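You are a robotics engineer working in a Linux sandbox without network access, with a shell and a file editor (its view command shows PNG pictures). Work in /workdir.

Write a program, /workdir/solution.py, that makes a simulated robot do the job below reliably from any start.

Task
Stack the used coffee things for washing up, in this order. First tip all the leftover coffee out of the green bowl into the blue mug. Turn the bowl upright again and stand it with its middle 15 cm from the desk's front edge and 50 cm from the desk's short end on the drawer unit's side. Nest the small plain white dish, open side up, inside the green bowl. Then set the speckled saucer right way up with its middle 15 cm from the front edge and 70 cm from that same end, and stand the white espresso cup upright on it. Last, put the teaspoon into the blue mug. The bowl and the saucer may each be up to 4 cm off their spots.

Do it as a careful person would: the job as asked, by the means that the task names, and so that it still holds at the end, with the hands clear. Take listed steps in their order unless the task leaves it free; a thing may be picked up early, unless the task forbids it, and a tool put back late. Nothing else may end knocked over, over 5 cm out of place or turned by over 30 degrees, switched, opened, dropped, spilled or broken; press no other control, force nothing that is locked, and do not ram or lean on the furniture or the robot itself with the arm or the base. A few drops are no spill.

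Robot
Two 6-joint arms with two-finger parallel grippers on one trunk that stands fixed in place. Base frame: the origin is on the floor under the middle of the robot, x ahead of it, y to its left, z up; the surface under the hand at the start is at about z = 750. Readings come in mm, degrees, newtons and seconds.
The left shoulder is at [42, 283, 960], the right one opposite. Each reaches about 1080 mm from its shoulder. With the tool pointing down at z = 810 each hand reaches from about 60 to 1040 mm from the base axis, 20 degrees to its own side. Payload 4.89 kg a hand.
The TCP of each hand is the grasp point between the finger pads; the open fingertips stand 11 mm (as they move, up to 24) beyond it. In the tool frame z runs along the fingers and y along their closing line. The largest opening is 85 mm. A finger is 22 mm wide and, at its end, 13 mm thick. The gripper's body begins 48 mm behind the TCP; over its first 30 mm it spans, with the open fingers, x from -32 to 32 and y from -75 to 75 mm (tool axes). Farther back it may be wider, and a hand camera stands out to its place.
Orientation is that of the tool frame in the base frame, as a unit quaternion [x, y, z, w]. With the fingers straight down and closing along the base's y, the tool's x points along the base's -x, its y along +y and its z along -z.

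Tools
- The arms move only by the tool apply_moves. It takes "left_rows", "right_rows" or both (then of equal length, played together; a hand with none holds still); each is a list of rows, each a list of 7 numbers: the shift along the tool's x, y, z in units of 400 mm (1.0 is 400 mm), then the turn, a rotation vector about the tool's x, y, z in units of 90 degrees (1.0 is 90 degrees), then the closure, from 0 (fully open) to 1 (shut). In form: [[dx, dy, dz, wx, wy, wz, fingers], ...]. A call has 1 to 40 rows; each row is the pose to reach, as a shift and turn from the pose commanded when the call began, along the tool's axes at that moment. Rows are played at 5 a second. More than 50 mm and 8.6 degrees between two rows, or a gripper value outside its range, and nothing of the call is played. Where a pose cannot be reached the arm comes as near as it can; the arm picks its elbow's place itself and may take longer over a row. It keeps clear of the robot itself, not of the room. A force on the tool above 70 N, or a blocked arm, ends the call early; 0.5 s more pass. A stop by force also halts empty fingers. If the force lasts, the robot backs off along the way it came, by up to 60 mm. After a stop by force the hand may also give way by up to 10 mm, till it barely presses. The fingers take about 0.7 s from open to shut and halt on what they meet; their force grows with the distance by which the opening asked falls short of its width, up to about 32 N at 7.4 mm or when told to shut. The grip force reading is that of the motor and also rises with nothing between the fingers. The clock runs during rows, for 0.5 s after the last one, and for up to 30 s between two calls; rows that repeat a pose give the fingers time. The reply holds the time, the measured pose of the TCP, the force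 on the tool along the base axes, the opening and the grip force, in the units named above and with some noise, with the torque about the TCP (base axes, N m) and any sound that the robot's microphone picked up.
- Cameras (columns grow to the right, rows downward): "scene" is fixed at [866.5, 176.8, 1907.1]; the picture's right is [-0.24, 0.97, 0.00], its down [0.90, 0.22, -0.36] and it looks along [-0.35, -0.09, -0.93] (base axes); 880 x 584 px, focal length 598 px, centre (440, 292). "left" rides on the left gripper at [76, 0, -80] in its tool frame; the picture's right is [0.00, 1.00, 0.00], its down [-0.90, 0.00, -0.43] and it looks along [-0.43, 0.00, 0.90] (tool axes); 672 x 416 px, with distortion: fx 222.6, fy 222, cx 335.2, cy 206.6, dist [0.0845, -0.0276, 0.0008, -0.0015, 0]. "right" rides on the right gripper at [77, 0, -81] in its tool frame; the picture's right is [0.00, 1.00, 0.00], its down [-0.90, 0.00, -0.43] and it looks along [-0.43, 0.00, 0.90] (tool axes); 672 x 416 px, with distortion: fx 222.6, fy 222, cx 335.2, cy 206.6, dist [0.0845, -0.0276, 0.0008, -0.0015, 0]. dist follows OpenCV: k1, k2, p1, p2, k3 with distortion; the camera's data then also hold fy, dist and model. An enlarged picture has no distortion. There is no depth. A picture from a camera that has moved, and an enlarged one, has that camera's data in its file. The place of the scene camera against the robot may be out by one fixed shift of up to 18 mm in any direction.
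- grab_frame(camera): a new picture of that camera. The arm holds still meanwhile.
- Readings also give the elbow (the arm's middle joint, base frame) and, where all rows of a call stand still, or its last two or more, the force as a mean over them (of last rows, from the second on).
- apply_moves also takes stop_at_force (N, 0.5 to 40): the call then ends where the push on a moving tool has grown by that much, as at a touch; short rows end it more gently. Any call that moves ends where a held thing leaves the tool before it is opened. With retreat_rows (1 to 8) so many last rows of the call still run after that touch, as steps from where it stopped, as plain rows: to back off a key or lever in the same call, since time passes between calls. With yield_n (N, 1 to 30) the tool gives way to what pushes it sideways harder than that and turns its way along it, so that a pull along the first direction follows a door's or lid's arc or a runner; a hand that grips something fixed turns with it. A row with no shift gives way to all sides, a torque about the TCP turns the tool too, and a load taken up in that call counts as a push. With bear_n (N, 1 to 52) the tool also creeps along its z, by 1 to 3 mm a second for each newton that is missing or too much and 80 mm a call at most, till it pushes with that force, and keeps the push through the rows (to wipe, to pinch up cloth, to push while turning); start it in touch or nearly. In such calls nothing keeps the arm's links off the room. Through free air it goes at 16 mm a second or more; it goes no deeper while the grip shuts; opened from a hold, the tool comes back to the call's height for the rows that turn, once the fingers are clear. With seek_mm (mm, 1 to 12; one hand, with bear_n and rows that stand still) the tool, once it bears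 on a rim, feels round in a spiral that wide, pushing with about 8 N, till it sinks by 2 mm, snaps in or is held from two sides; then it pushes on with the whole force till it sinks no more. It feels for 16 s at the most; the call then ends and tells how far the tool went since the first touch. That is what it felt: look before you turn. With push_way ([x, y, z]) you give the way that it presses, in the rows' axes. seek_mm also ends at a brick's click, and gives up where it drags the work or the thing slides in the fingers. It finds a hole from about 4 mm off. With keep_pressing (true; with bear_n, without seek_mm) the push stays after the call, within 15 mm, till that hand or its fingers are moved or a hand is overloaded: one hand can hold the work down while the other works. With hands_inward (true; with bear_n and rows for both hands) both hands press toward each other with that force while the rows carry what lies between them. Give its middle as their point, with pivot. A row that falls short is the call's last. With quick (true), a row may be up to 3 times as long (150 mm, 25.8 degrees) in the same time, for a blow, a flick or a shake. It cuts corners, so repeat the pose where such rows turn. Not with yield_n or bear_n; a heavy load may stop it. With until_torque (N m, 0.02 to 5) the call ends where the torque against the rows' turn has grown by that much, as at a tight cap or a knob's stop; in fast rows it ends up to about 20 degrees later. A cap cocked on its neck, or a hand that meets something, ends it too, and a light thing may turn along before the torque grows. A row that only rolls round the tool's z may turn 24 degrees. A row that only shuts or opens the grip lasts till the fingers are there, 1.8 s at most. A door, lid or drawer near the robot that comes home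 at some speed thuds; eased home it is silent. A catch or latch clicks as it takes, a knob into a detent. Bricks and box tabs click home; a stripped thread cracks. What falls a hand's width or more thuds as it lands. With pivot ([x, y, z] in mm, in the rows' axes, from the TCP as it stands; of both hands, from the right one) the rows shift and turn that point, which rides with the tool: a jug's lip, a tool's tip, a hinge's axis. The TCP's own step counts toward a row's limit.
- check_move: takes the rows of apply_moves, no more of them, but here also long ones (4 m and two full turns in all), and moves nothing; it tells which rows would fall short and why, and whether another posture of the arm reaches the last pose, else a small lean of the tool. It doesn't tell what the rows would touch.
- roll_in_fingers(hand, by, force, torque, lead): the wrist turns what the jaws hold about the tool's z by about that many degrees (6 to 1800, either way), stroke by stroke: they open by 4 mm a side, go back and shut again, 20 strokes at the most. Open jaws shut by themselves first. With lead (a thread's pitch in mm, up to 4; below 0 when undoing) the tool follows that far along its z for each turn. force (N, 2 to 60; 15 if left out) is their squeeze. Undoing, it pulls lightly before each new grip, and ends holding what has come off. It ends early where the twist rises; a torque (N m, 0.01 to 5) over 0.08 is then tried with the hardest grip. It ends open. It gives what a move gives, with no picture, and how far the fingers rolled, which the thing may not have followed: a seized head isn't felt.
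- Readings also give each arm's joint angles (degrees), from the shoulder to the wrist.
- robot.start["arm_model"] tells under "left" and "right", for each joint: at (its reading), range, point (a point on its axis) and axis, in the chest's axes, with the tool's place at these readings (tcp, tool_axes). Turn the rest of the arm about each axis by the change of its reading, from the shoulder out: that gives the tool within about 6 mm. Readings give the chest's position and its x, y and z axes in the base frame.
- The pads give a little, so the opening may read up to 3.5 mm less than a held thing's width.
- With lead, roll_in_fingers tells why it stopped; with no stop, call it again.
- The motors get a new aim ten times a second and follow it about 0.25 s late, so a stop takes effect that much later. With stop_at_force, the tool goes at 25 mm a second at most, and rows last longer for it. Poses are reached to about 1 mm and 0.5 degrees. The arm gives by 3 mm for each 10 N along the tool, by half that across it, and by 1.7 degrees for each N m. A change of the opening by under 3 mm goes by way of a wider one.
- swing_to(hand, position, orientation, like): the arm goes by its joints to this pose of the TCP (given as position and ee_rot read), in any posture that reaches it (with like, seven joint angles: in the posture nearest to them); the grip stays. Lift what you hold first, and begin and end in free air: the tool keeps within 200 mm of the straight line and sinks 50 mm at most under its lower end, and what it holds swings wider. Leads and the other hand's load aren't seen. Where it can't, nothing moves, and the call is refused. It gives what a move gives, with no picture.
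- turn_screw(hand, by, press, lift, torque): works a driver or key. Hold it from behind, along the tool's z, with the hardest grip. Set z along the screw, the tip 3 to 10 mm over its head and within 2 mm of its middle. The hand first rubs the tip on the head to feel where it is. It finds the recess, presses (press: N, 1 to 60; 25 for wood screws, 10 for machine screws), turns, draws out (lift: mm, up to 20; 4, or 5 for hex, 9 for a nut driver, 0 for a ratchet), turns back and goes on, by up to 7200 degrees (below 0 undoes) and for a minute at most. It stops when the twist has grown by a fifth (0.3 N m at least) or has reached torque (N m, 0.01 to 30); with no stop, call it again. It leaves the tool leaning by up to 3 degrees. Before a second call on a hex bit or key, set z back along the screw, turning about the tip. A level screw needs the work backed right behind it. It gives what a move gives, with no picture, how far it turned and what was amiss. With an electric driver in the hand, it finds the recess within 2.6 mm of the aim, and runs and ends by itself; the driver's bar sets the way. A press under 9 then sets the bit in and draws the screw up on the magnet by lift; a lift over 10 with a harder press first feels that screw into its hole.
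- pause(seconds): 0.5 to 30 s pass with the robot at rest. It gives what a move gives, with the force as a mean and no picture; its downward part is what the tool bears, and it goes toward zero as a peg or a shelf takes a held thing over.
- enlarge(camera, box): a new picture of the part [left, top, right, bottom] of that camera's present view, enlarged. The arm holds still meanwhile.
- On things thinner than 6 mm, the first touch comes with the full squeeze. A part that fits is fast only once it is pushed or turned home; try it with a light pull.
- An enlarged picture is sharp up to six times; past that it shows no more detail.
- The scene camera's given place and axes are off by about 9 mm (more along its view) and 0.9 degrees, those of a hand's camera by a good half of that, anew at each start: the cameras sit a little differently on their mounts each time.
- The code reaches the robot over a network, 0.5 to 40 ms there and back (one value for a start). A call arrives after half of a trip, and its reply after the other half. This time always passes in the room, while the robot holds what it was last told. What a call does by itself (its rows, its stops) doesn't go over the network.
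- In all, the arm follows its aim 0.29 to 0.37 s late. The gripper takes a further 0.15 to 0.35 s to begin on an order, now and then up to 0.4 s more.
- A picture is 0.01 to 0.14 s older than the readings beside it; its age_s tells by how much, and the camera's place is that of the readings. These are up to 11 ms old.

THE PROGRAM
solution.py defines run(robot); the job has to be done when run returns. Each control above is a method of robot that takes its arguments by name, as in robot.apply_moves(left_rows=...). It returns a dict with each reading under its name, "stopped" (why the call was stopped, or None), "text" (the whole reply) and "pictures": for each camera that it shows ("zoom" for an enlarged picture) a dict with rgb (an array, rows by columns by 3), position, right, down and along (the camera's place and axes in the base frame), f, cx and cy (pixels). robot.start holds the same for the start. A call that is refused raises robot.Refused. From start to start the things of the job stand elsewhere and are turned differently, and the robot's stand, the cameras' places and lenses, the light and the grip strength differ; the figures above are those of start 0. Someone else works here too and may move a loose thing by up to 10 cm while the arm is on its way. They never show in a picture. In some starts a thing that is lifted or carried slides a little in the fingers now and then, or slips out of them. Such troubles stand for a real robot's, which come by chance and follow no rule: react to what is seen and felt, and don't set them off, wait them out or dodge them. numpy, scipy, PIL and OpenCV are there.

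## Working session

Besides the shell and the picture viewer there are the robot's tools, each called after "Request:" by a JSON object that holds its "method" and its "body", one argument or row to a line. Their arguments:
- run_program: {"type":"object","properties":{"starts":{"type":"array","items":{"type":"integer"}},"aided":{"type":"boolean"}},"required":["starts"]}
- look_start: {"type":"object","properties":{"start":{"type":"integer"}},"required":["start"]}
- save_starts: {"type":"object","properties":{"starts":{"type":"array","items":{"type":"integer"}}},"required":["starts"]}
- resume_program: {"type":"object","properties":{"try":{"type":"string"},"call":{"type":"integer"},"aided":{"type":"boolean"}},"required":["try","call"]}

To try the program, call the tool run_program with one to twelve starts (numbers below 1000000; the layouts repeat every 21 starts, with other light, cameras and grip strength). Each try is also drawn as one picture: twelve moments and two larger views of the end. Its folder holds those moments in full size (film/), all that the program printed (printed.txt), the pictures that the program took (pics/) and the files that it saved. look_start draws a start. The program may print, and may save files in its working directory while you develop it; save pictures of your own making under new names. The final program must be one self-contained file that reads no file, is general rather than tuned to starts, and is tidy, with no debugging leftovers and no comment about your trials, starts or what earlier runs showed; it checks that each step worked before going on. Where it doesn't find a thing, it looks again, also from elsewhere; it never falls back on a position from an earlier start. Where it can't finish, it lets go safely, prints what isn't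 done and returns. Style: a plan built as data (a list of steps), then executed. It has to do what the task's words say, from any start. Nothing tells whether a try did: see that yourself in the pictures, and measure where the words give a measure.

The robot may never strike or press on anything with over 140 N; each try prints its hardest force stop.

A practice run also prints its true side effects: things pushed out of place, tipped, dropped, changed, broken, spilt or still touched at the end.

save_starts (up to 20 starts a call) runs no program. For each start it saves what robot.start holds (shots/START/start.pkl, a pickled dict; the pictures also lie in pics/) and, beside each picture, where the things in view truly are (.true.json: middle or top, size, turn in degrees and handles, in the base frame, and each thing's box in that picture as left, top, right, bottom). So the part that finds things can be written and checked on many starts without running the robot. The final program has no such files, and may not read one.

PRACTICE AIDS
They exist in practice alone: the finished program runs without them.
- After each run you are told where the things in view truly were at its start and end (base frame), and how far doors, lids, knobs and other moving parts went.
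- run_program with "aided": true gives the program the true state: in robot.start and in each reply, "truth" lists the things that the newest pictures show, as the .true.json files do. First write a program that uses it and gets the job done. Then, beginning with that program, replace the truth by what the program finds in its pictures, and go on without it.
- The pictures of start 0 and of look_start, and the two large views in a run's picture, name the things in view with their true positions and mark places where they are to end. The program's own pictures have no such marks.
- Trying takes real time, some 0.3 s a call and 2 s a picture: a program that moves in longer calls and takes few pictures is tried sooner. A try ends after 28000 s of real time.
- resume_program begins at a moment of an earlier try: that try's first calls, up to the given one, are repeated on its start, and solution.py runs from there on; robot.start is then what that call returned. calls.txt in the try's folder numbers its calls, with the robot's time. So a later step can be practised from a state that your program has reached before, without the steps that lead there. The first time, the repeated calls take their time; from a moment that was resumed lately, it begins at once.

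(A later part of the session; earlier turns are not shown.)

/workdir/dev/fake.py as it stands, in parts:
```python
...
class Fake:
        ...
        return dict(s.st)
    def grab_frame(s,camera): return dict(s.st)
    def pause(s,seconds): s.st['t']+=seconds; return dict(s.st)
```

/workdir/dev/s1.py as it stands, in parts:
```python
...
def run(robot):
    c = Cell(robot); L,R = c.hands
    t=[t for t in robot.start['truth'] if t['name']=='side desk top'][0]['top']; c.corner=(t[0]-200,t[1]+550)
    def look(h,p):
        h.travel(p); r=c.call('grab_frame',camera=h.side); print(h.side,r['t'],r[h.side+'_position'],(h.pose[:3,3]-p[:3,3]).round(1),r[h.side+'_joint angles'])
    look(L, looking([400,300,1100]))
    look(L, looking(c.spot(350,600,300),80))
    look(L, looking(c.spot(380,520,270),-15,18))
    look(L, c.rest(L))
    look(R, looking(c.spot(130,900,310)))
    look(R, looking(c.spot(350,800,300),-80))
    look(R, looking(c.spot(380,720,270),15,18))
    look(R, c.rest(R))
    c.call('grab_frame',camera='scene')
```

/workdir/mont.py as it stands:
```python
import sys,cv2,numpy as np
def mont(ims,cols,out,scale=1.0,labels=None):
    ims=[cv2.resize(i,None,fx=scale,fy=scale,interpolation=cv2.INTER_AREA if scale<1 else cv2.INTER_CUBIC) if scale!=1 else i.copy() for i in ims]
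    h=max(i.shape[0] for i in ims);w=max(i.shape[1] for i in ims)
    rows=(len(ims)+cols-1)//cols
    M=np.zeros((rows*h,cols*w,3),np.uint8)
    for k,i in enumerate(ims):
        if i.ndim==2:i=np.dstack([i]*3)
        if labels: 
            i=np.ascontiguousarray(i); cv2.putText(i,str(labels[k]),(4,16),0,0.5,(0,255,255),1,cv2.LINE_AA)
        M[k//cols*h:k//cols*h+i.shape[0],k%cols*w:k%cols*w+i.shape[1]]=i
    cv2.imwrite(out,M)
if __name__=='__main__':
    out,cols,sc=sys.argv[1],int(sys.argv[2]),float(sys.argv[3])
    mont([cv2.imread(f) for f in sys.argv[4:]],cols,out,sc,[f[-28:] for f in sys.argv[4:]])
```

Request:
{"method": "run_program", "body": {
  "starts": [0,1,2,3,4,5,6,7,8,9,10,11],
  "aided": true
}}

```text
start 0: the program crashed; ended at 2 s after 2 calls; force stops 0; side effects: none; picture: runs/010_start0/film.png
truly, at the start (base frame, mm): slop bowl middle [588.0, 11.0, 779.0], turned 116.0 degrees; mug middle [451.0, -274.0, 797.0], turned -145.0 degrees; side desk top top [500.0, 100.0, 750.0], turned -90.0 degrees; sugar dish middle [835.0, 210.0, 765.0], turned -90.0 degrees; saucer middle [745.0, -75.0, 758.0], turned -90.0 degrees; espresso cup middle [876.0, -156.0, 778.0], turned 146.0 degrees; teaspoon middle [845.0, 69.0, 757.0], turned 37.0 degrees; tuner power button middle [597.0, -252.0, 770.0], slid to -0.0 (shut 0.0, open 2.0); chromatic tuner middle [615.0, -220.0, 758.0], turned -96.0 degrees; pick middle [601.0, -115.0, 751.0], turned 112.0 degrees
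truly, at the end (base frame, mm): slop bowl middle [588.0, 11.0, 779.0], turned 116.0 degrees; mug middle [451.0, -274.0, 797.0], turned -145.0 degrees; side desk top top [500.0, 100.0, 750.0], turned -90.0 degrees; sugar dish middle [835.0, 210.0, 765.0], turned -90.0 degrees; saucer middle [745.0, -75.0, 758.0], turned -90.0 degrees; espresso cup middle [876.0, -156.0, 778.0], turned 146.0 degrees; teaspoon middle [845.0, 69.0, 757.0], turned 37.0 degrees; tuner power button middle [597.0, -252.0, 770.0], slid to -0.0 (shut 0.0, open 2.0); chromatic tuner middle [615.0, -220.0, 758.0], turned -96.0 degrees; pick middle [601.0, -115.0, 751.0], turned 112.0 degrees; cleaning cloth middle [678.0, 243.0, 751.0]
truly, parts that move: tuner power button slides from 0 (shut) to 2 (open) mm: -0 at the start, -0 to -0 on the way, -0 at the end
Traceback (most recent call last):
  File "solution.py", line 431, in run
    look(L, looking([400,300,1100]))
    ~~~~^^^^^^^^^^^^^^^^^^^^^^^^^^^^
  File "solution.py", line 430, in look
    h.travel(p); r=c.call('grab_frame',camera=h.side); print(h.side,r['t'],r[h.side+'_position'],(h.pose[:3,3]-p[:3,3]).round(1),r[h.side+'_joint angles'])
                                                                    ~^^^^^
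KeyError: 't'

start 1: the program crashed; ended at 2 s after 2 calls; force stops 0; side effects: none; picture: runs/010_start1/film.png
truly, at the start (base frame, mm): slop bowl middle [644.0, -42.0, 779.0], turned 165.0 degrees; mug middle [451.0, -266.0, 797.0], turned 41.0 degrees; side desk top top [550.0, 50.0, 750.0], turned -90.0 degrees; sugar dish middle [885.0, 161.0, 765.0], turned -90.0 degrees; saucer middle [795.0, -125.0, 758.0], turned -90.0 degrees; espresso cup middle [910.0, -200.0, 778.0], turned -130.0 degrees; teaspoon middle [880.0, 24.0, 757.0], turned -162.0 degrees; tuner power button middle [648.0, -302.0, 770.0], slid to -0.0 (shut 0.0, open 2.0); chromatic tuner middle [665.0, -270.0, 758.0], turned -96.0 degrees; pick middle [651.0, -164.0, 751.0], turned 112.0 degrees
truly, at the end (base frame, mm): slop bowl middle [644.0, -42.0, 779.0], turned 165.0 degrees; mug middle [451.0, -266.0, 797.0], turned 41.0 degrees; side desk top top [550.0, 50.0, 750.0], turned -90.0 degrees; sugar dish middle [885.0, 161.0, 765.0], turned -90.0 degrees; saucer middle [795.0, -125.0, 758.0], turned -90.0 degrees; espresso cup middle [910.0, -200.0, 778.0], turned -130.0 degrees; teaspoon middle [880.0, 24.0, 757.0], turned -162.0 degrees; tuner power button middle [648.0, -302.0, 770.0], slid to -0.0 (shut 0.0, open 2.0); chromatic tuner middle [665.0, -270.0, 758.0], turned -96.0 degrees; pick middle [651.0, -164.0, 751.0], turned 112.0 degrees
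truly, parts that move: tuner power button slides from 0 (shut) to 2 (open) mm: -0 at the start, -0 to -0 on the way, -0 at the end
Traceback (most recent call last):
  File "solution.py", line 431, in run
    look(L, looking([400,300,1100]))
    ~~~~^^^^^^^^^^^^^^^^^^^^^^^^^^^^
  File "solution.py", line 430, in look
    h.travel(p); r=c.call('grab_frame',camera=h.side); print(h.side,r['t'],r[h.side+'_position'],(h.pose[:3,3]-p[:3,3]).round(1),r[h.side+'_joint angles'])
                                                                    ~^^^^^
KeyError: 't'

start 2: the program crashed; ended at 2 s after 2 calls; force stops 0; side effects: none; picture: runs/010_start2/film.png
truly, at the start (base frame, mm): slop bowl middle [699.0, -46.0, 779.0], turned 100.0 degrees; mug middle [477.0, -385.0, 797.0], turned -129.0 degrees; side desk top top [600.0, 50.0, 750.0], turned -90.0 degrees; sugar dish middle [935.0, 160.0, 765.0], turned -90.0 degrees; saucer middle [845.0, -125.0, 758.0], turned -90.0 degrees; espresso cup middle [968.0, -202.0, 778.0], turned 168.0 degrees; teaspoon middle [930.0, -7.0, 757.0], turned -172.0 degrees; tuner power button middle [697.0, -302.0, 770.0], slid to -0.0 (shut 0.0, open 2.0); chromatic tuner middle [715.0, -270.0, 758.0], turned -96.0 degrees; pick middle [809.0, -296.0, 750.0], turned -36.0 degrees; pick middle [796.0, -254.0, 750.0], turned 147.0 degrees; pick middle [701.0, -165.0, 751.0], turned 112.0 degrees; bass c piano key middle [840.0, -529.0, 777.0], slid to -0.0 (shut 0.0, open 6.0); bass d piano key middle [840.0, -549.0, 777.0], slid to -0.0 (shut 0.0, open 6.0); bass c sharp piano key middle [860.0, -538.0, 781.0], slid to -0.0 (shut 0.0, open 6.0); pick middle [735.0, -142.0, 751.0], turned 9.0 degrees
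truly, at the end (base frame, mm): slop bowl middle [699.0, -46.0, 779.0], turned 100.0 degrees; mug middle [477.0, -385.0, 797.0], turned -129.0 degrees; side desk top top [600.0, 50.0, 750.0], turned -90.0 degrees; sugar dish middle [935.0, 160.0, 765.0], turned -90.0 degrees; saucer middle [845.0, -125.0, 758.0], turned -90.0 degrees; espresso cup middle [968.0, -202.0, 778.0], turned 168.0 degrees; teaspoon middle [930.0, -7.0, 757.0], turned -172.0 degrees; tuner power button middle [697.0, -302.0, 770.0], slid to -0.0 (shut 0.0, open 2.0); chromatic tuner middle [715.0, -270.0, 758.0], turned -96.0 degrees; pick middle [809.0, -296.0, 750.0], turned -36.0 degrees; pick middle [796.0, -254.0, 750.0], turned 147.0 degrees; pick middle [701.0, -165.0, 751.0], turned 112.0 degrees; bass c piano key middle [840.0, -529.0, 777.0], slid to -0.0 (shut 0.0, open 6.0); bass d piano key middle [840.0, -549.0, 777.0], slid to -0.0 (shut 0.0, open 6.0); bass c sharp piano key middle [860.0, -538.0, 781.0], slid to -0.0 (shut 0.0, open 6.0); pick middle [735.0, -142.0, 751.0], turned 9.0 degrees
truly, parts that move: tuner power button slides from 0 (shut) to 2 (open) mm: -0 at the start, -0 to -0 on the way, -0 at the end; bass c piano key slides from 0 (shut) to 6 (open) mm: -0 at the start, -0 to -0 on the way, -0 at the end; bass d piano key slides from 0 (shut) to 6 (open) mm: -0 at the start, -0 to -0 on the way, -0 at the end; bass c sharp piano key slides from 0 (shut) to 6 (open) mm: -0 at the start, -0 to -0 on the way, -0 at the end
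Traceback (most recent call last):
  File "solution.py", line 431, in run
    look(L, looking([400,300,1100]))
    ~~~~^^^^^^^^^^^^^^^^^^^^^^^^^^^^
  File "solution.py", line 430, in look
    h.travel(p); r=c.call('grab_frame',camera=h.side); print(h.side,r['t'],r[h.side+'_position'],(h.pose[:3,3]-p[:3,3]).round(1),r[h.side+'_joint angles'])
                                                                    ~^^^^^
KeyError: 't'

start 3: the program crashed; ended at 2 s after 2 calls; force stops 0; side effects: none; picture: runs/010_start3/film.png
truly, at the start (base frame, mm): slop bowl middle [646.0, 4.0, 779.0], turned -175.0 degrees; mug middle [436.0, -328.0, 797.0], turned -24.0 degrees; side desk top top [550.0, 100.0, 750.0], turned -90.0 degrees; sugar dish middle [956.0, 96.0, 765.0], turned -176.0 degrees; saucer middle [795.0, -75.0, 758.0], turned -90.0 degrees; espresso cup middle [910.0, -150.0, 778.0], turned -130.0 degrees; teaspoon middle [828.0, 69.0, 757.0], turned 42.0 degrees; chromatic tuner middle [665.0, -220.0, 758.0], turned -96.0 degrees
truly, at the end (base frame, mm): slop bowl middle [646.0, 4.0, 779.0], turned -175.0 degrees; mug middle [436.0, -328.0, 797.0], turned -24.0 degrees; side desk top top [550.0, 100.0, 750.0], turned -90.0 degrees; sugar dish middle [956.0, 96.0, 765.0], turned -176.0 degrees; saucer middle [795.0, -75.0, 758.0], turned -90.0 degrees; espresso cup middle [910.0, -150.0, 778.0], turned -130.0 degrees; teaspoon middle [828.0, 69.0, 757.0], turned 42.0 degrees; tuner power button middle [647.0, -252.0, 770.0], slid to -0.0 (shut 0.0, open 2.0); chromatic tuner middle [665.0, -220.0, 758.0], turned -96.0 degrees
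truly, parts that move: tuner power button slides from 0 (shut) to 2 (open) mm: -0 at the start, -0 to -0 on the way, -0 at the end
Traceback (most recent call last):
  File "solution.py", line 431, in run
    look(L, looking([400,300,1100]))
    ~~~~^^^^^^^^^^^^^^^^^^^^^^^^^^^^
  File "solution.py", line 430, in look
    h.travel(p); r=c.call('grab_frame',camera=h.side); print(h.side,r['t'],r[h.side+'_position'],(h.pose[:3,3]-p[:3,3]).round(1),r[h.side+'_joint angles'])
                                                                    ~^^^^^
KeyError: 't'

start 4: the program crashed; ended at 2 s after 2 calls; force stops 0; side effects: none; picture: runs/010_start4/film.png
truly, at the start (base frame, mm): slop bowl middle [670.0, 55.0, 779.0], turned -90.0 degrees; mug middle [490.0, -270.0, 797.0], turned -75.0 degrees; side desk top top [550.0, 100.0, 750.0], turned -90.0 degrees; sugar dish middle [885.0, 210.0, 765.0], turned -90.0 degrees; saucer middle [795.0, -75.0, 758.0], turned -90.0 degrees; espresso cup middle [910.0, -150.0, 778.0], turned -130.0 degrees; teaspoon middle [916.0, 49.0, 757.0], turned 168.0 degrees
truly, at the end (base frame, mm): slop bowl middle [670.0, 55.0, 779.0], turned -90.0 degrees; mug middle [490.0, -270.0, 797.0], turned -75.0 degrees; side desk top top [550.0, 100.0, 750.0], turned -90.0 degrees; sugar dish middle [885.0, 210.0, 765.0], turned -90.0 degrees; saucer middle [795.0, -75.0, 758.0], turned -90.0 degrees; espresso cup middle [910.0, -150.0, 778.0], turned -130.0 degrees; teaspoon middle [916.0, 49.0, 757.0], turned 168.0 degrees
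Traceback (most recent call last):
  File "solution.py", line 431, in run
    look(L, looking([400,300,1100]))
    ~~~~^^^^^^^^^^^^^^^^^^^^^^^^^^^^
  File "solution.py", line 430, in look
    h.travel(p); r=c.call('grab_frame',camera=h.side); print(h.side,r['t'],r[h.side+'_position'],(h.pose[:3,3]-p[:3,3]).round(1),r[h.side+'_joint angles'])
                                                                    ~^^^^^
KeyError: 't'

start 5: the program crashed; ended at 2 s after 2 calls; force stops 0; side effects: none; picture: runs/010_start5/film.png
truly, at the start (base frame, mm): slop bowl middle [670.0, 5.0, 779.0], turned -90.0 degrees; mug middle [565.0, -358.0, 797.0], turned -90.0 degrees; side desk top top [550.0, 50.0, 750.0], turned -90.0 degrees; sugar dish middle [885.0, 161.0, 765.0], turned -90.0 degrees; saucer middle [795.0, -125.0, 758.0], turned -90.0 degrees; espresso cup middle [910.0, -200.0, 778.0], turned -130.0 degrees; teaspoon middle [871.0, 21.0, 757.0], turned -160.0 degrees; cleaning cloth middle [728.0, 193.0, 751.0]
truly, at the end (base frame, mm): slop bowl middle [670.0, 5.0, 779.0], turned -90.0 degrees; mug middle [565.0, -358.0, 797.0], turned -90.0 degrees; side desk top top [550.0, 50.0, 750.0], turned -90.0 degrees; sugar dish middle [885.0, 161.0, 765.0], turned -90.0 degrees; saucer middle [795.0, -125.0, 758.0], turned -90.0 degrees; espresso cup middle [910.0, -200.0, 778.0], turned -130.0 degrees; teaspoon middle [871.0, 21.0, 757.0], turned -160.0 degrees
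Traceback (most recent call last):
  File "solution.py", line 431, in run
    look(L, looking([400,300,1100]))
    ~~~~^^^^^^^^^^^^^^^^^^^^^^^^^^^^
  File "solution.py", line 430, in look
    h.travel(p); r=c.call('grab_frame',camera=h.side); print(h.side,r['t'],r[h.side+'_position'],(h.pose[:3,3]-p[:3,3]).round(1),r[h.side+'_joint angles'])
                                                                    ~^^^^^
KeyError: 't'

start 6: the program crashed; ended at 3 s after 2 calls; force stops 0; side effects: none; picture: runs/010_start6/film.png
truly, at the start (base frame, mm): slop bowl middle [620.0, 5.0, 779.0], turned -90.0 degrees; mug middle [429.0, -382.0, 797.0], turned 23.0 degrees; side desk top top [500.0, 50.0, 750.0], turned -90.0 degrees; sugar dish middle [1008.0, 29.0, 765.0], turned 169.0 degrees; saucer middle [745.0, -125.0, 758.0], turned -90.0 degrees; espresso cup middle [860.0, -200.0, 778.0], turned -130.0 degrees; teaspoon middle [781.0, 3.0, 757.0], turned -19.0 degrees; tuner power button middle [597.0, -302.0, 770.0], slid to -0.0 (shut 0.0, open 2.0); chromatic tuner middle [615.0, -270.0, 758.0], turned -96.0 degrees; coffee machine power button middle [909.0, -592.0, 994.0], slid to -0.0 (shut 0.0, open 2.0); bass c piano key middle [740.0, -529.0, 777.0], slid to -0.0 (shut 0.0, open 6.0); pick middle [709.0, -296.0, 750.0], turned -36.0 degrees; bass d piano key middle [740.0, -549.0, 777.0], slid to -0.0 (shut 0.0, open 6.0); bass c sharp piano key middle [760.0, -538.0, 781.0], slid to -0.0 (shut 0.0, open 6.0); pick middle [696.0, -254.0, 750.0], turned 147.0 degrees; bass e piano key middle [741.0, -570.0, 777.0], slid to -0.0 (shut 0.0, open 6.0)
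truly, at the end (base frame, mm): slop bowl middle [620.0, 5.0, 779.0], turned -90.0 degrees; mug middle [429.0, -382.0, 797.0], turned 23.0 degrees; side desk top top [500.0, 50.0, 750.0], turned -90.0 degrees; sugar dish middle [1008.0, 29.0, 765.0], turned 169.0 degrees; saucer middle [745.0, -125.0, 758.0], turned -90.0 degrees; espresso cup middle [860.0, -200.0, 778.0], turned -130.0 degrees; teaspoon middle [781.0, 3.0, 757.0], turned -19.0 degrees; tuner power button middle [597.0, -302.0, 770.0], slid to -0.0 (shut 0.0, open 2.0); chromatic tuner middle [615.0, -270.0, 758.0], turned -96.0 degrees; bass c piano key middle [740.0, -529.0, 777.0], slid to -0.0 (shut 0.0, open 6.0); pick middle [709.0, -296.0, 750.0], turned -36.0 degrees; bass d piano key middle [740.0, -549.0, 777.0], slid to -0.0 (shut 0.0, open 6.0); bass c sharp piano key middle [760.0, -538.0, 781.0], slid to -0.0 (shut 0.0, open 6.0); pick middle [696.0, -254.0, 750.0], turned 147.0 degrees; bass e piano key middle [741.0, -570.0, 777.0], slid to -0.0 (shut 0.0, open 6.0); bass d sharp piano key middle [761.0, -560.0, 781.0], slid to -0.0 (shut 0.0, open 6.0)
truly, parts that move: tuner power button slides from 0 (shut) to 2 (open) mm: -0 at the start, -0 to -0 on the way, -0 at the end; coffee machine power button slides from 0 (shut) to 2 (open) mm: -0 at the start, -0 to -0 on the way, -0 at the end; bass c piano key slides from 0 (shut) to 6 (open) mm: -0 at the start, -0 to -0 on the way, -0 at the end; bass d piano key slides from 0 (shut) to 6 (open) mm: -0 at the start, -0 to -0 on the way, -0 at the end; bass c sharp piano key slides from 0 (shut) to 6 (open) mm: -0 at the start, -0 to -0 on the way, -0 at the end; bass e piano key slides from 0 (shut) to 6 (open) mm: -0 at the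 start, -0 to -0 on the way, -0 at the end; bass d sharp piano key slides from 0 (shut) to 6 (open) mm: -0 at the start, -0 to -0 on the way, -0 at the end
Traceback (most recent call last):
  File "solution.py", line 431, in run
    look(L, looking([400,300,1100]))
    ~~~~^^^^^^^^^^^^^^^^^^^^^^^^^^^^
  File "solution.py", line 430, in look
    h.travel(p); r=c.call('grab_frame',camera=h.side); print(h.side,r['t'],r[h.side+'_position'],(h.pose[:3,3]-p[:3,3]).round(1),r[h.side+'_joint angles'])
                                                                    ~^^^^^
KeyError: 't'

start 7: the program crashed; ended at 2 s after 2 calls; force stops 0; side effects: none; picture: runs/010_start7/film.png
truly, at the start (base frame, mm): slop bowl middle [620.0, 105.0, 779.0], turned -90.0 degrees; mug middle [441.0, -174.0, 797.0], turned -7.0 degrees; side desk top top [500.0, 150.0, 750.0], turned -90.0 degrees; sugar dish middle [835.0, 261.0, 765.0], turned -90.0 degrees; saucer middle [745.0, -25.0, 758.0], turned -90.0 degrees; espresso cup middle [887.0, -105.0, 778.0], turned 26.0 degrees; teaspoon middle [849.0, 102.0, 757.0], turned 153.0 degrees; tuner power button middle [598.0, -202.0, 770.0], slid to -0.0 (shut 0.0, open 2.0)
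truly, at the end (base frame, mm): slop bowl middle [620.0, 105.0, 779.0], turned -90.0 degrees; mug middle [441.0, -174.0, 797.0], turned -7.0 degrees; side desk top top [500.0, 150.0, 750.0], turned -90.0 degrees; sugar dish middle [835.0, 261.0, 765.0], turned -90.0 degrees; saucer middle [745.0, -25.0, 758.0], turned -90.0 degrees; espresso cup middle [887.0, -105.0, 778.0], turned 26.0 degrees; teaspoon middle [849.0, 102.0, 757.0], turned 153.0 degrees; tuner power button middle [598.0, -202.0, 770.0], slid to -0.0 (shut 0.0, open 2.0); cleaning cloth middle [678.0, 293.0, 751.0]
truly, parts that move: tuner power button slides from 0 (shut) to 2 (open) mm: -0 at the start, -0 to -0 on the way, -0 at the end
Traceback (most recent call last):
  File "solution.py", line 431, in run
    look(L, looking([400,300,1100]))
    ~~~~^^^^^^^^^^^^^^^^^^^^^^^^^^^^
  File "solution.py", line 430, in look
    h.travel(p); r=c.call('grab_frame',camera=h.side); print(h.side,r['t'],r[h.side+'_position'],(h.pose[:3,3]-p[:3,3]).round(1),r[h.side+'_joint angles'])
                                                                    ~^^^^^
KeyError: 't'

start 8: the program crashed; ended at 2 s after 2 calls; force stops 0; side effects: none; picture: runs/010_start8/film.png
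truly, at the start (base frame, mm): slop bowl middle [620.0, 105.0, 779.0], turned -90.0 degrees; mug middle [386.0, -265.0, 797.0], turned -112.0 degrees; side desk top top [500.0, 150.0, 750.0], turned -90.0 degrees; sugar dish middle [835.0, 260.0, 765.0], turned -90.0 degrees; saucer middle [745.0, -25.0, 758.0], turned -90.0 degrees; espresso cup middle [860.0, -100.0, 778.0], turned -130.0 degrees; teaspoon middle [893.0, 139.0, 757.0], turned -134.0 degrees; cleaning cloth middle [678.0, 293.0, 751.0]
truly, at the end (base frame, mm): slop bowl middle [620.0, 105.0, 779.0], turned -90.0 degrees; mug middle [386.0, -265.0, 797.0], turned -112.0 degrees; side desk top top [500.0, 150.0, 750.0], turned -90.0 degrees; sugar dish middle [835.0, 260.0, 765.0], turned -90.0 degrees; saucer middle [745.0, -25.0, 758.0], turned -90.0 degrees; espresso cup middle [860.0, -100.0, 778.0], turned -130.0 degrees; teaspoon middle [893.0, 139.0, 757.0], turned -134.0 degrees; cleaning cloth middle [678.0, 293.0, 751.0]
Traceback (most recent call last):
  File "solution.py", line 431, in run
    look(L, looking([400,300,1100]))
    ~~~~^^^^^^^^^^^^^^^^^^^^^^^^^^^^
  File "solution.py", line 430, in look
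    h.travel(p); r=c.call('grab_frame',camera=h.side); print(h.side,r['t'],r[h.side+'_position'],(h.pose[:3,3]-p[:3,3]).round(1),r[h.side+'_joint angles'])
                                                                    ~^^^^^
KeyError: 't'

start 9: the program crashed; ended at 2 s after 2 calls; force stops 0; side effects: none; picture: runs/010_start9/film.png
truly, at the start (base frame, mm): slop bowl middle [670.0, 105.0, 779.0], turned -90.0 degrees; mug middle [489.0, -188.0, 797.0], turned 71.0 degrees; side desk top top [550.0, 150.0, 750.0], turned -90.0 degrees; sugar dish middle [885.0, 260.0, 765.0], turned -90.0 degrees; saucer middle [795.0, -25.0, 758.0], turned -90.0 degrees; espresso cup middle [918.0, -117.0, 778.0], turned -79.0 degrees; teaspoon middle [817.0, 86.0, 757.0], turned -167.0 degrees; tuner power button middle [647.0, -202.0, 770.0], slid to -0.0 (shut 0.0, open 2.0); chromatic tuner middle [665.0, -170.0, 758.0], turned -96.0 degrees; coffee machine power button middle [959.0, -492.0, 994.0], slid to -0.0 (shut 0.0, open 2.0); bass c piano key middle [790.0, -429.0, 777.0], slid to -0.0 (shut 0.0, open 6.0); pick middle [759.0, -196.0, 750.0], turned -36.0 degrees; pick middle [746.0, -154.0, 750.0], turned 147.0 degrees; bass d piano key middle [791.0, -449.0, 777.0], slid to -0.0 (shut 0.0, open 6.0); bass c sharp piano key middle [810.0, -438.0, 781.0], slid to -0.0 (shut 0.0, open 6.0); brew button middle [961.0, -526.0, 994.0], slid to -0.0 (shut 0.0, open 2.0)
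truly, at the end (base frame, mm): slop bowl middle [670.0, 105.0, 779.0], turned -90.0 degrees; mug middle [489.0, -188.0, 797.0], turned 71.0 degrees; side desk top top [550.0, 150.0, 750.0], turned -90.0 degrees; sugar dish middle [885.0, 260.0, 765.0], turned -90.0 degrees; saucer middle [795.0, -25.0, 758.0], turned -90.0 degrees; espresso cup middle [918.0, -117.0, 778.0], turned -79.0 degrees; teaspoon middle [817.0, 86.0, 757.0], turned -167.0 degrees; tuner power button middle [647.0, -202.0, 770.0], slid to -0.0 (shut 0.0, open 2.0); chromatic tuner middle [665.0, -170.0, 758.0], turned -96.0 degrees; coffee machine power button middle [959.0, -492.0, 994.0], slid to -0.0 (shut 0.0, open 2.0); bass c piano key middle [790.0, -429.0, 777.0], slid to -0.0 (shut 0.0, open 6.0); pick middle [759.0, -196.0, 750.0], turned -36.0 degrees; pick middle [746.0, -154.0, 750.0], turned 147.0 degrees; bass d piano key middle [791.0, -449.0, 777.0], slid to -0.0 (shut 0.0, open 6.0); bass c sharp piano key middle [810.0, -438.0, 781.0], slid to -0.0 (shut 0.0, open 6.0); brew button middle [961.0, -526.0, 994.0], slid to -0.0 (shut 0.0, open 2.0)
truly, parts that move: tuner power button slides from 0 (shut) to 2 (open) mm: -0 at the start, -0 to -0 on the way, -0 at the end; coffee machine power button slides from 0 (shut) to 2 (open) mm: -0 at the start, -0 to -0 on the way, -0 at the end; bass c piano key slides from 0 (shut) to 6 (open) mm: -0 at the start, -0 to -0 on the way, -0 at the end; bass d piano key slides from 0 (shut) to 6 (open) mm: -0 at the start, -0 to -0 on the way, -0 at the end; bass c sharp piano key slides from 0 (shut) to 6 (open) mm: -0 at the start, -0 to -0 on the way, -0 at the end; brew button slides from 0 (shut) to 2 (open) mm: -0 at the start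, -0 to -0 on the way, -0 at the end
Traceback (most recent call last):
  File "solution.py", line 431, in run
    look(L, looking([400,300,1100]))
    ~~~~^^^^^^^^^^^^^^^^^^^^^^^^^^^^
  File "solution.py", line 430, in look
    h.travel(p); r=c.call('grab_frame',camera=h.side); print(h.side,r['t'],r[h.side+'_position'],(h.pose[:3,3]-p[:3,3]).round(1),r[h.side+'_joint angles'])
                                                                    ~^^^^^
KeyError: 't'

start 10: the program crashed; ended at 2 s after 2 calls; force stops 0; side effects: none; picture: runs/010_start10/film.png
truly, at the start (base frame, mm): slop bowl middle [670.0, 105.0, 779.0], turned -90.0 degrees; mug middle [453.0, -155.0, 797.0], turned -69.0 degrees; side desk top top [550.0, 150.0, 750.0], turned -90.0 degrees; sugar dish middle [885.0, 261.0, 765.0], turned -90.0 degrees; saucer middle [795.0, -25.0, 758.0], turned -90.0 degrees; espresso cup middle [910.0, -100.0, 778.0], turned -130.0 degrees; teaspoon middle [889.0, 87.0, 757.0], turned -14.0 degrees
truly, at the end (base frame, mm): slop bowl middle [670.0, 105.0, 779.0], turned -90.0 degrees; mug middle [453.0, -155.0, 797.0], turned -69.0 degrees; side desk top top [550.0, 150.0, 750.0], turned -90.0 degrees; sugar dish middle [885.0, 261.0, 765.0], turned -90.0 degrees; saucer middle [795.0, -25.0, 758.0], turned -90.0 degrees; espresso cup middle [910.0, -100.0, 778.0], turned -130.0 degrees; teaspoon middle [889.0, 87.0, 757.0], turned -14.0 degrees
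Traceback (most recent call last):
  File "solution.py", line 431, in run
    look(L, looking([400,300,1100]))
    ~~~~^^^^^^^^^^^^^^^^^^^^^^^^^^^^
  File "solution.py", line 430, in look
    h.travel(p); r=c.call('grab_frame',camera=h.side); print(h.side,r['t'],r[h.side+'_position'],(h.pose[:3,3]-p[:3,3]).round(1),r[h.side+'_joint angles'])
                                                                    ~^^^^^
KeyError: 't'

start 11: the program crashed; ended at 3 s after 2 calls; force stops 0; side effects: none; picture: runs/010_start11/film.png
truly, at the start (base frame, mm): slop bowl middle [690.0, -12.0, 779.0], turned -98.0 degrees; mug middle [725.0, -410.0, 797.0], turned 178.0 degrees; side desk top top [600.0, 50.0, 750.0], turned -90.0 degrees; sugar dish middle [935.0, 161.0, 765.0], turned -90.0 degrees; saucer middle [845.0, -125.0, 758.0], turned -90.0 degrees; espresso cup middle [960.0, -200.0, 778.0], turned -130.0 degrees; teaspoon middle [907.0, 12.0, 757.0], turned 26.0 degrees; cleaning cloth middle [778.0, 193.0, 751.0]
truly, at the end (base frame, mm): slop bowl middle [690.0, -12.0, 779.0], turned -98.0 degrees; mug middle [725.0, -410.0, 797.0], turned 178.0 degrees; side desk top top [600.0, 50.0, 750.0], turned -90.0 degrees; sugar dish middle [935.0, 161.0, 765.0], turned -90.0 degrees; saucer middle [845.0, -125.0, 758.0], turned -90.0 degrees; espresso cup middle [960.0, -200.0, 778.0], turned -130.0 degrees; teaspoon middle [907.0, 12.0, 757.0], turned 26.0 degrees
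Traceback (most recent call last):
  File "solution.py", line 431, in run
    look(L, looking([400,300,1100]))
    ~~~~^^^^^^^^^^^^^^^^^^^^^^^^^^^^
  File "solution.py", line 430, in look
    h.travel(p); r=c.call('grab_frame',camera=h.side); print(h.side,r['t'],r[h.side+'_position'],(h.pose[:3,3]-p[:3,3]).round(1),r[h.side+'_joint angles'])
                                                                    ~^^^^^
KeyError: 't'
```

```bash
cd /workdir; sed -i "s/r=c.call('grab_frame',camera=h.side); print/k=c.call('grab_frame',camera=h.side); r=c.readings; print/; s/^    c.call('grab_frame',camera='scene')/    print(list(c.call('grab_frame',camera='scene')))/" dev/s1.py; sed -i "s/def grab_frame(s,camera): return dict(s.st)/def grab_frame(s,camera): return {'pictures':s.start['pictures']}/" dev/fake.py; cat parts/p1_base.py parts/p2_things.py parts/p3_arm.py parts/p6_hand.py dev/s1.py > solution.py; python dev/t9.py | cut -c1-100; rm -rf runs/010_*
```

```text
0 23.6 8 0.5 | 1 24.0 8 0.5 | 2 24.8 8 0.5 | 3 24.2 8 0.5 | 4 24.0 8 0.5 | 5 24.6 8 0.5 | 6 24.2 8 0
```

Request:
{"method": "run_program", "body": {
  "starts": [4,8,10],
  "aided": true
}}

```text
start 4: the program ran to its end; ended at 26 s after 17 calls; force stops 0; side effects: none; picture: runs/011_start4/film.png
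truly, at the start (base frame, mm): slop bowl middle [670.0, 55.0, 779.0], turned -90.0 degrees; mug middle [490.0, -270.0, 797.0], turned -75.0 degrees; side desk top top [550.0, 100.0, 750.0], turned -90.0 degrees; sugar dish middle [885.0, 210.0, 765.0], turned -90.0 degrees; saucer middle [795.0, -75.0, 758.0], turned -90.0 degrees; espresso cup middle [910.0, -150.0, 778.0], turned -130.0 degrees; teaspoon middle [916.0, 49.0, 757.0], turned 168.0 degrees
truly, at the end (base frame, mm): slop bowl middle [670.0, 55.0, 779.0], turned -90.0 degrees; mug middle [490.0, -270.0, 797.0], turned -75.0 degrees; side desk top top [550.0, 100.0, 750.0], turned -90.0 degrees; sugar dish middle [885.0, 210.0, 765.0], turned -90.0 degrees; saucer middle [795.0, -75.0, 758.0], turned -90.0 degrees; espresso cup middle [910.0, -150.0, 778.0], turned -130.0 degrees; teaspoon middle [916.0, 49.0, 757.0], turned 168.0 degrees; a tuning key middle [469.0, -649.0, 773.0], turned to -0.0 degrees (shut 0.0, open 540.0); e tuning key middle [458.0, -701.0, 773.0], turned to -0.0 degrees (shut 0.0, open 540.0); d tuning key middle [556.0, -638.0, 773.0], turned to 0.0 degrees (shut 0.0, open 540.0); g tuning key middle [569.0, -693.0, 773.0], turned to 0.0 degrees (shut 0.0, open 540.0)
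truly, parts that move: tuner power button slides from 0 (shut) to 2 (open) mm: -0 at the start, -0 to -0 on the way, -0 at the end; a tuning key turns from 0 (shut) to 540 (open) degrees: -0 at the start, -0 to -0 on the way, -0 at the end; e tuning key turns from 0 (shut) to 540 (open) degrees: -0 at the start, -0 to -0 on the way, -0 at the end; d tuning key turns from 0 (shut) to 540 (open) degrees: 0 at the start, 0 to 0 on the way, 0 at the end; g tuning key turns from 0 (shut) to 540 (open) degrees: 0 at the start, 0 to 0 on the way, 0 at the end
left 2.0 [399.8, 301.0, 1099.9] [-0.2  1.  -0.1] [-2.6, -21.8, 0.0, 113.7, 91.9, 89.9, -2.6]
left 5.5 [699.7, 49.3, 1048.4] [-0.3 -0.7 -1.6] [19.7, 33.8, 0.0, 59.5, 93.2, 90.2, 99.7]
left 9.2 [730.8, 130.1, 1020.5] [0.8 0.1 0.5] [12.5, 24.5, 0.0, 84.4, 127.0, 89.2, -2.4]
left 12.5 [378.5, 378.8, 1100.3] [-1.5 -1.2  0.3] [-17.4, -28.1, 0.0, 117.0, 88.8, 89.9, -17.4]
right 14.4 [480.5, -249.0, 1059.9] [ 0.5  1.  -0.1] [5.0, -6.8, 0.0, 108.6, 101.8, 90.0, 5.0]
right 17.8 [699.8, -149.8, 1050.5] [-0.2  0.2  0.5] [11.7, 26.8, 0.0, 70.0, 97.0, 89.9, 92.0]
right 21.5 [729.0, -71.1, 1019.5] [-1.  -1.1 -0.5] [17.6, 28.0, 0.0, 79.3, 125.1, 90.9, 2.1]
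right 25.9 [331.0, -561.2, 1117.4] [ 1.  -1.2 -2.6] [-53.7, -30.6, 0.0, 115.7, 85.1, 89.8, -54.0]
['stopped', 'text', 'taken', 'truth', 'pictures']

start 8: the program ran to its end; ended at 27 s after 17 calls; force stops 0; side effects: none; picture: runs/011_start8/film.png
truly, at the start (base frame, mm): slop bowl middle [620.0, 105.0, 779.0], turned -90.0 degrees; mug middle [386.0, -265.0, 797.0], turned -112.0 degrees; side desk top top [500.0, 150.0, 750.0], turned -90.0 degrees; sugar dish middle [835.0, 260.0, 765.0], turned -90.0 degrees; saucer middle [745.0, -25.0, 758.0], turned -90.0 degrees; espresso cup middle [860.0, -100.0, 778.0], turned -130.0 degrees; teaspoon middle [893.0, 139.0, 757.0], turned -134.0 degrees; cleaning cloth middle [678.0, 293.0, 751.0]
truly, at the end (base frame, mm): slop bowl middle [620.0, 105.0, 779.0], turned -90.0 degrees; mug middle [386.0, -265.0, 797.0], turned -112.0 degrees; side desk top top [500.0, 150.0, 750.0], turned -90.0 degrees; sugar dish middle [835.0, 260.0, 765.0], turned -90.0 degrees; saucer middle [745.0, -25.0, 758.0], turned -90.0 degrees; espresso cup middle [860.0, -100.0, 778.0], turned -130.0 degrees; teaspoon middle [893.0, 139.0, 757.0], turned -134.0 degrees; a tuning key middle [419.0, -599.0, 773.0], turned to -0.0 degrees (shut 0.0, open 540.0); e tuning key middle [408.0, -651.0, 773.0], turned to -0.0 degrees (shut 0.0, open 540.0); d tuning key middle [506.0, -588.0, 773.0], turned to 0.0 degrees (shut 0.0, open 540.0); g tuning key middle [519.0, -643.0, 773.0], turned to 0.0 degrees (shut 0.0, open 540.0)
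truly, parts that move: tuner power button slides from 0 (shut) to 2 (open) mm: -0 at the start, -0 to -0 on the way, -0 at the end; a tuning key turns from 0 (shut) to 540 (open) degrees: -0 at the start, -0 to -0 on the way, -0 at the end; e tuning key turns from 0 (shut) to 540 (open) degrees: -0 at the start, -0 to -0 on the way, -0 at the end; d tuning key turns from 0 (shut) to 540 (open) degrees: 0 at the start, 0 to 0 on the way, 0 at the end; g tuning key turns from 0 (shut) to 540 (open) degrees: 0 at the start, 0 to 0 on the way, 0 at the end
left 2.5 [400.3, 300.2, 1099.5] [ 0.3  0.2 -0.5] [-2.5, -21.7, 0.0, 113.7, 92.0, 89.9, -2.5]
left 5.8 [649.0, 99.2, 1049.7] [-1.  -0.8 -0.3] [17.1, 23.6, 0.0, 74.8, 98.2, 90.1, 97.3]
left 9.6 [680.9, 180.6, 1021.1] [0.9 0.6 1.1] [8.8, 16.1, 0.0, 96.1, 130.2, 88.2, -5.9]
left 12.7 [379.3, 379.7, 1099.4] [-0.7 -0.3 -0.6] [-17.5, -28.0, 0.0, 117.1, 89.1, 89.9, -17.7]
right 14.9 [430.4, -200.7, 1059.5] [ 0.4 -0.7 -0.5] [12.5, -10.2, 0.0, 111.5, 101.3, 90.0, 12.5]
right 18.4 [649.4, -99.2, 1050.6] [-0.6  0.8  0.6] [17.1, 23.6, 0.0, 74.6, 98.1, 90.1, 97.1]
right 22.2 [680.4, -21.0, 1020.2] [ 0.4 -1.   0.2] [23.1, 25.9, 0.0, 82.4, 126.2, 92.5, 7.9]
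right 26.8 [330.7, -562.1, 1119.6] [ 0.7 -2.1 -0.4] [-53.6, -30.5, 0.0, 115.3, 84.9, 90.1, -53.8]
['stopped', 'text', 'taken', 'truth', 'pictures']

start 10: the program ran to its end; ended at 27 s after 17 calls; force stops 0; side effects: none; picture: runs/011_start10/film.png
truly, at the start (base frame, mm): slop bowl middle [670.0, 105.0, 779.0], turned -90.0 degrees; mug middle [453.0, -155.0, 797.0], turned -69.0 degrees; side desk top top [550.0, 150.0, 750.0], turned -90.0 degrees; sugar dish middle [885.0, 261.0, 765.0], turned -90.0 degrees; saucer middle [795.0, -25.0, 758.0], turned -90.0 degrees; espresso cup middle [910.0, -100.0, 778.0], turned -130.0 degrees; teaspoon middle [889.0, 87.0, 757.0], turned -14.0 degrees
truly, at the end (base frame, mm): slop bowl middle [670.0, 105.0, 779.0], turned -90.0 degrees; mug middle [453.0, -155.0, 797.0], turned -69.0 degrees; side desk top top [550.0, 150.0, 750.0], turned -90.0 degrees; sugar dish middle [885.0, 261.0, 765.0], turned -90.0 degrees; saucer middle [795.0, -25.0, 758.0], turned -90.0 degrees; espresso cup middle [910.0, -100.0, 778.0], turned -130.0 degrees; teaspoon middle [889.0, 87.0, 757.0], turned -14.0 degrees; a tuning key middle [469.0, -599.0, 773.0], turned to -0.0 degrees (shut 0.0, open 540.0); e tuning key middle [458.0, -651.0, 773.0], turned to -0.0 degrees (shut 0.0, open 540.0); d tuning key middle [556.0, -588.0, 773.0], turned to 0.0 degrees (shut 0.0, open 540.0); g tuning key middle [569.0, -643.0, 773.0], turned to 0.0 degrees (shut 0.0, open 540.0)
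truly, parts that move: tuner power button slides from 0 (shut) to 2 (open) mm: -0 at the start, -0 to -0 on the way, -0 at the end; bass c piano key slides from 0 (shut) to 6 (open) mm: -0 at the start, -0 to -0 on the way, -0 at the end; a tuning key turns from 0 (shut) to 540 (open) degrees: -0 at the start, -0 to -0 on the way, -0 at the end; e tuning key turns from 0 (shut) to 540 (open) degrees: -0 at the start, -0 to -0 on the way, -0 at the end; d tuning key turns from 0 (shut) to 540 (open) degrees: 0 at the start, 0 to 0 on the way, 0 at the end; g tuning key turns from 0 (shut) to 540 (open) degrees: 0 at the start, 0 to 0 on the way, 0 at the end
left 1.8 [400.4, 299.5, 1099.4] [ 0.4 -0.5 -0.6] [-2.3, -21.7, 0.0, 113.7, 92.1, 90.0, -2.3]
left 5.2 [698.8, 101.5, 1051.1] [-1.2  1.5  1.1] [15.8, 29.8, 0.0, 65.5, 95.2, 90.2, 95.6]
left 9.0 [729.6, 179.0, 1019.5] [-0.4 -1.  -0.5] [8.2, 22.0, 0.0, 88.2, 128.2, 87.8, -6.4]
left 12.4 [381.2, 379.3, 1102.4] [ 1.2 -0.7  2.4] [-17.3, -27.5, 0.0, 116.4, 88.6, 89.9, -17.3]
right 14.6 [480.2, -200.2, 1060.3] [ 0.2 -0.2  0.3] [11.2, -3.9, 0.0, 105.9, 102.1, 90.0, 11.2]
right 18.0 [699.6, -100.8, 1049.5] [-0.4 -0.8 -0.5] [15.8, 29.9, 0.0, 65.6, 95.5, 90.2, 95.6]
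right 21.8 [730.6, -18.3, 1020.3] [0.6 1.7 0.3] [21.7, 31.8, 0.0, 73.2, 122.8, 92.2, 6.7]
right 26.6 [333.2, -564.5, 1118.2] [ 3.2 -4.5 -1.8] [-53.7, -29.7, 0.0, 115.1, 84.9, 89.8, -53.9]
['stopped', 'text', 'taken', 'truth', 'pictures']
```

```bash
cd /workdir; ls runs/011_start4/pics; cut -c1-200 runs/011_start4/printed.txt
```

```text
000_left.json
000_left.png
000_right.json
000_right.png
000_scene.json
000_scene.png
002_left.json
002_left.png
005_left.json
005_left.png
007_left.json
007_left.png
010_left.json
010_left.png
012_right.json
012_right.png
015_right.json
015_right.png
017_right.json
017_right.png
020_right.json
020_right.png
021_scene.json
021_scene.png
left 2.0 [399.8, 301.0, 1099.9] [-0.2  1.  -0.1] [-2.6, -21.8, 0.0, 113.7, 91.9, 89.9, -2.6]
left 5.5 [699.7, 49.3, 1048.4] [-0.3 -0.7 -1.6] [19.7, 33.8, 0.0, 59.5, 93.2, 90.2, 99.7]
left 9.2 [730.8, 130.1, 1020.5] [0.8 0.1 0.5] [12.5, 24.5, 0.0, 84.4, 127.0, 89.2, -2.4]
left 12.5 [378.5, 378.8, 1100.3] [-1.5 -1.2  0.3] [-17.4, -28.1, 0.0, 117.0, 88.8, 89.9, -17.4]
right 14.4 [480.5, -249.0, 1059.9] [ 0.5  1.  -0.1] [5.0, -6.8, 0.0, 108.6, 101.8, 90.0, 5.0]
right 17.8 [699.8, -149.8, 1050.5] [-0.2  0.2  0.5] [11.7, 26.8, 0.0, 70.0, 97.0, 89.9, 92.0]
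right 21.5 [729.0, -71.1, 1019.5] [-1.  -1.1 -0.5] [17.6, 28.0, 0.0, 79.3, 125.1, 90.9, 2.1]
right 25.9 [331.0, -561.2, 1117.4] [ 1.  -1.2 -2.6] [-53.7, -30.6, 0.0, 115.7, 85.1, 89.8, -54.0]
['stopped', 'text', 'taken', 'truth', 'pictures']
```

```bash
cd /workdir; d=runs/011_start10/pics; python mont.py v/a.png 3 0.8 $d/002_left.png $d/005_left.png $d/007_left.png $d/012_right.png $d/015_right.png $d/017_right.png; python mont.py v/b.png 3 0.62 runs/011_start*/pics/021_scene.png
```

```text
(no output)
```

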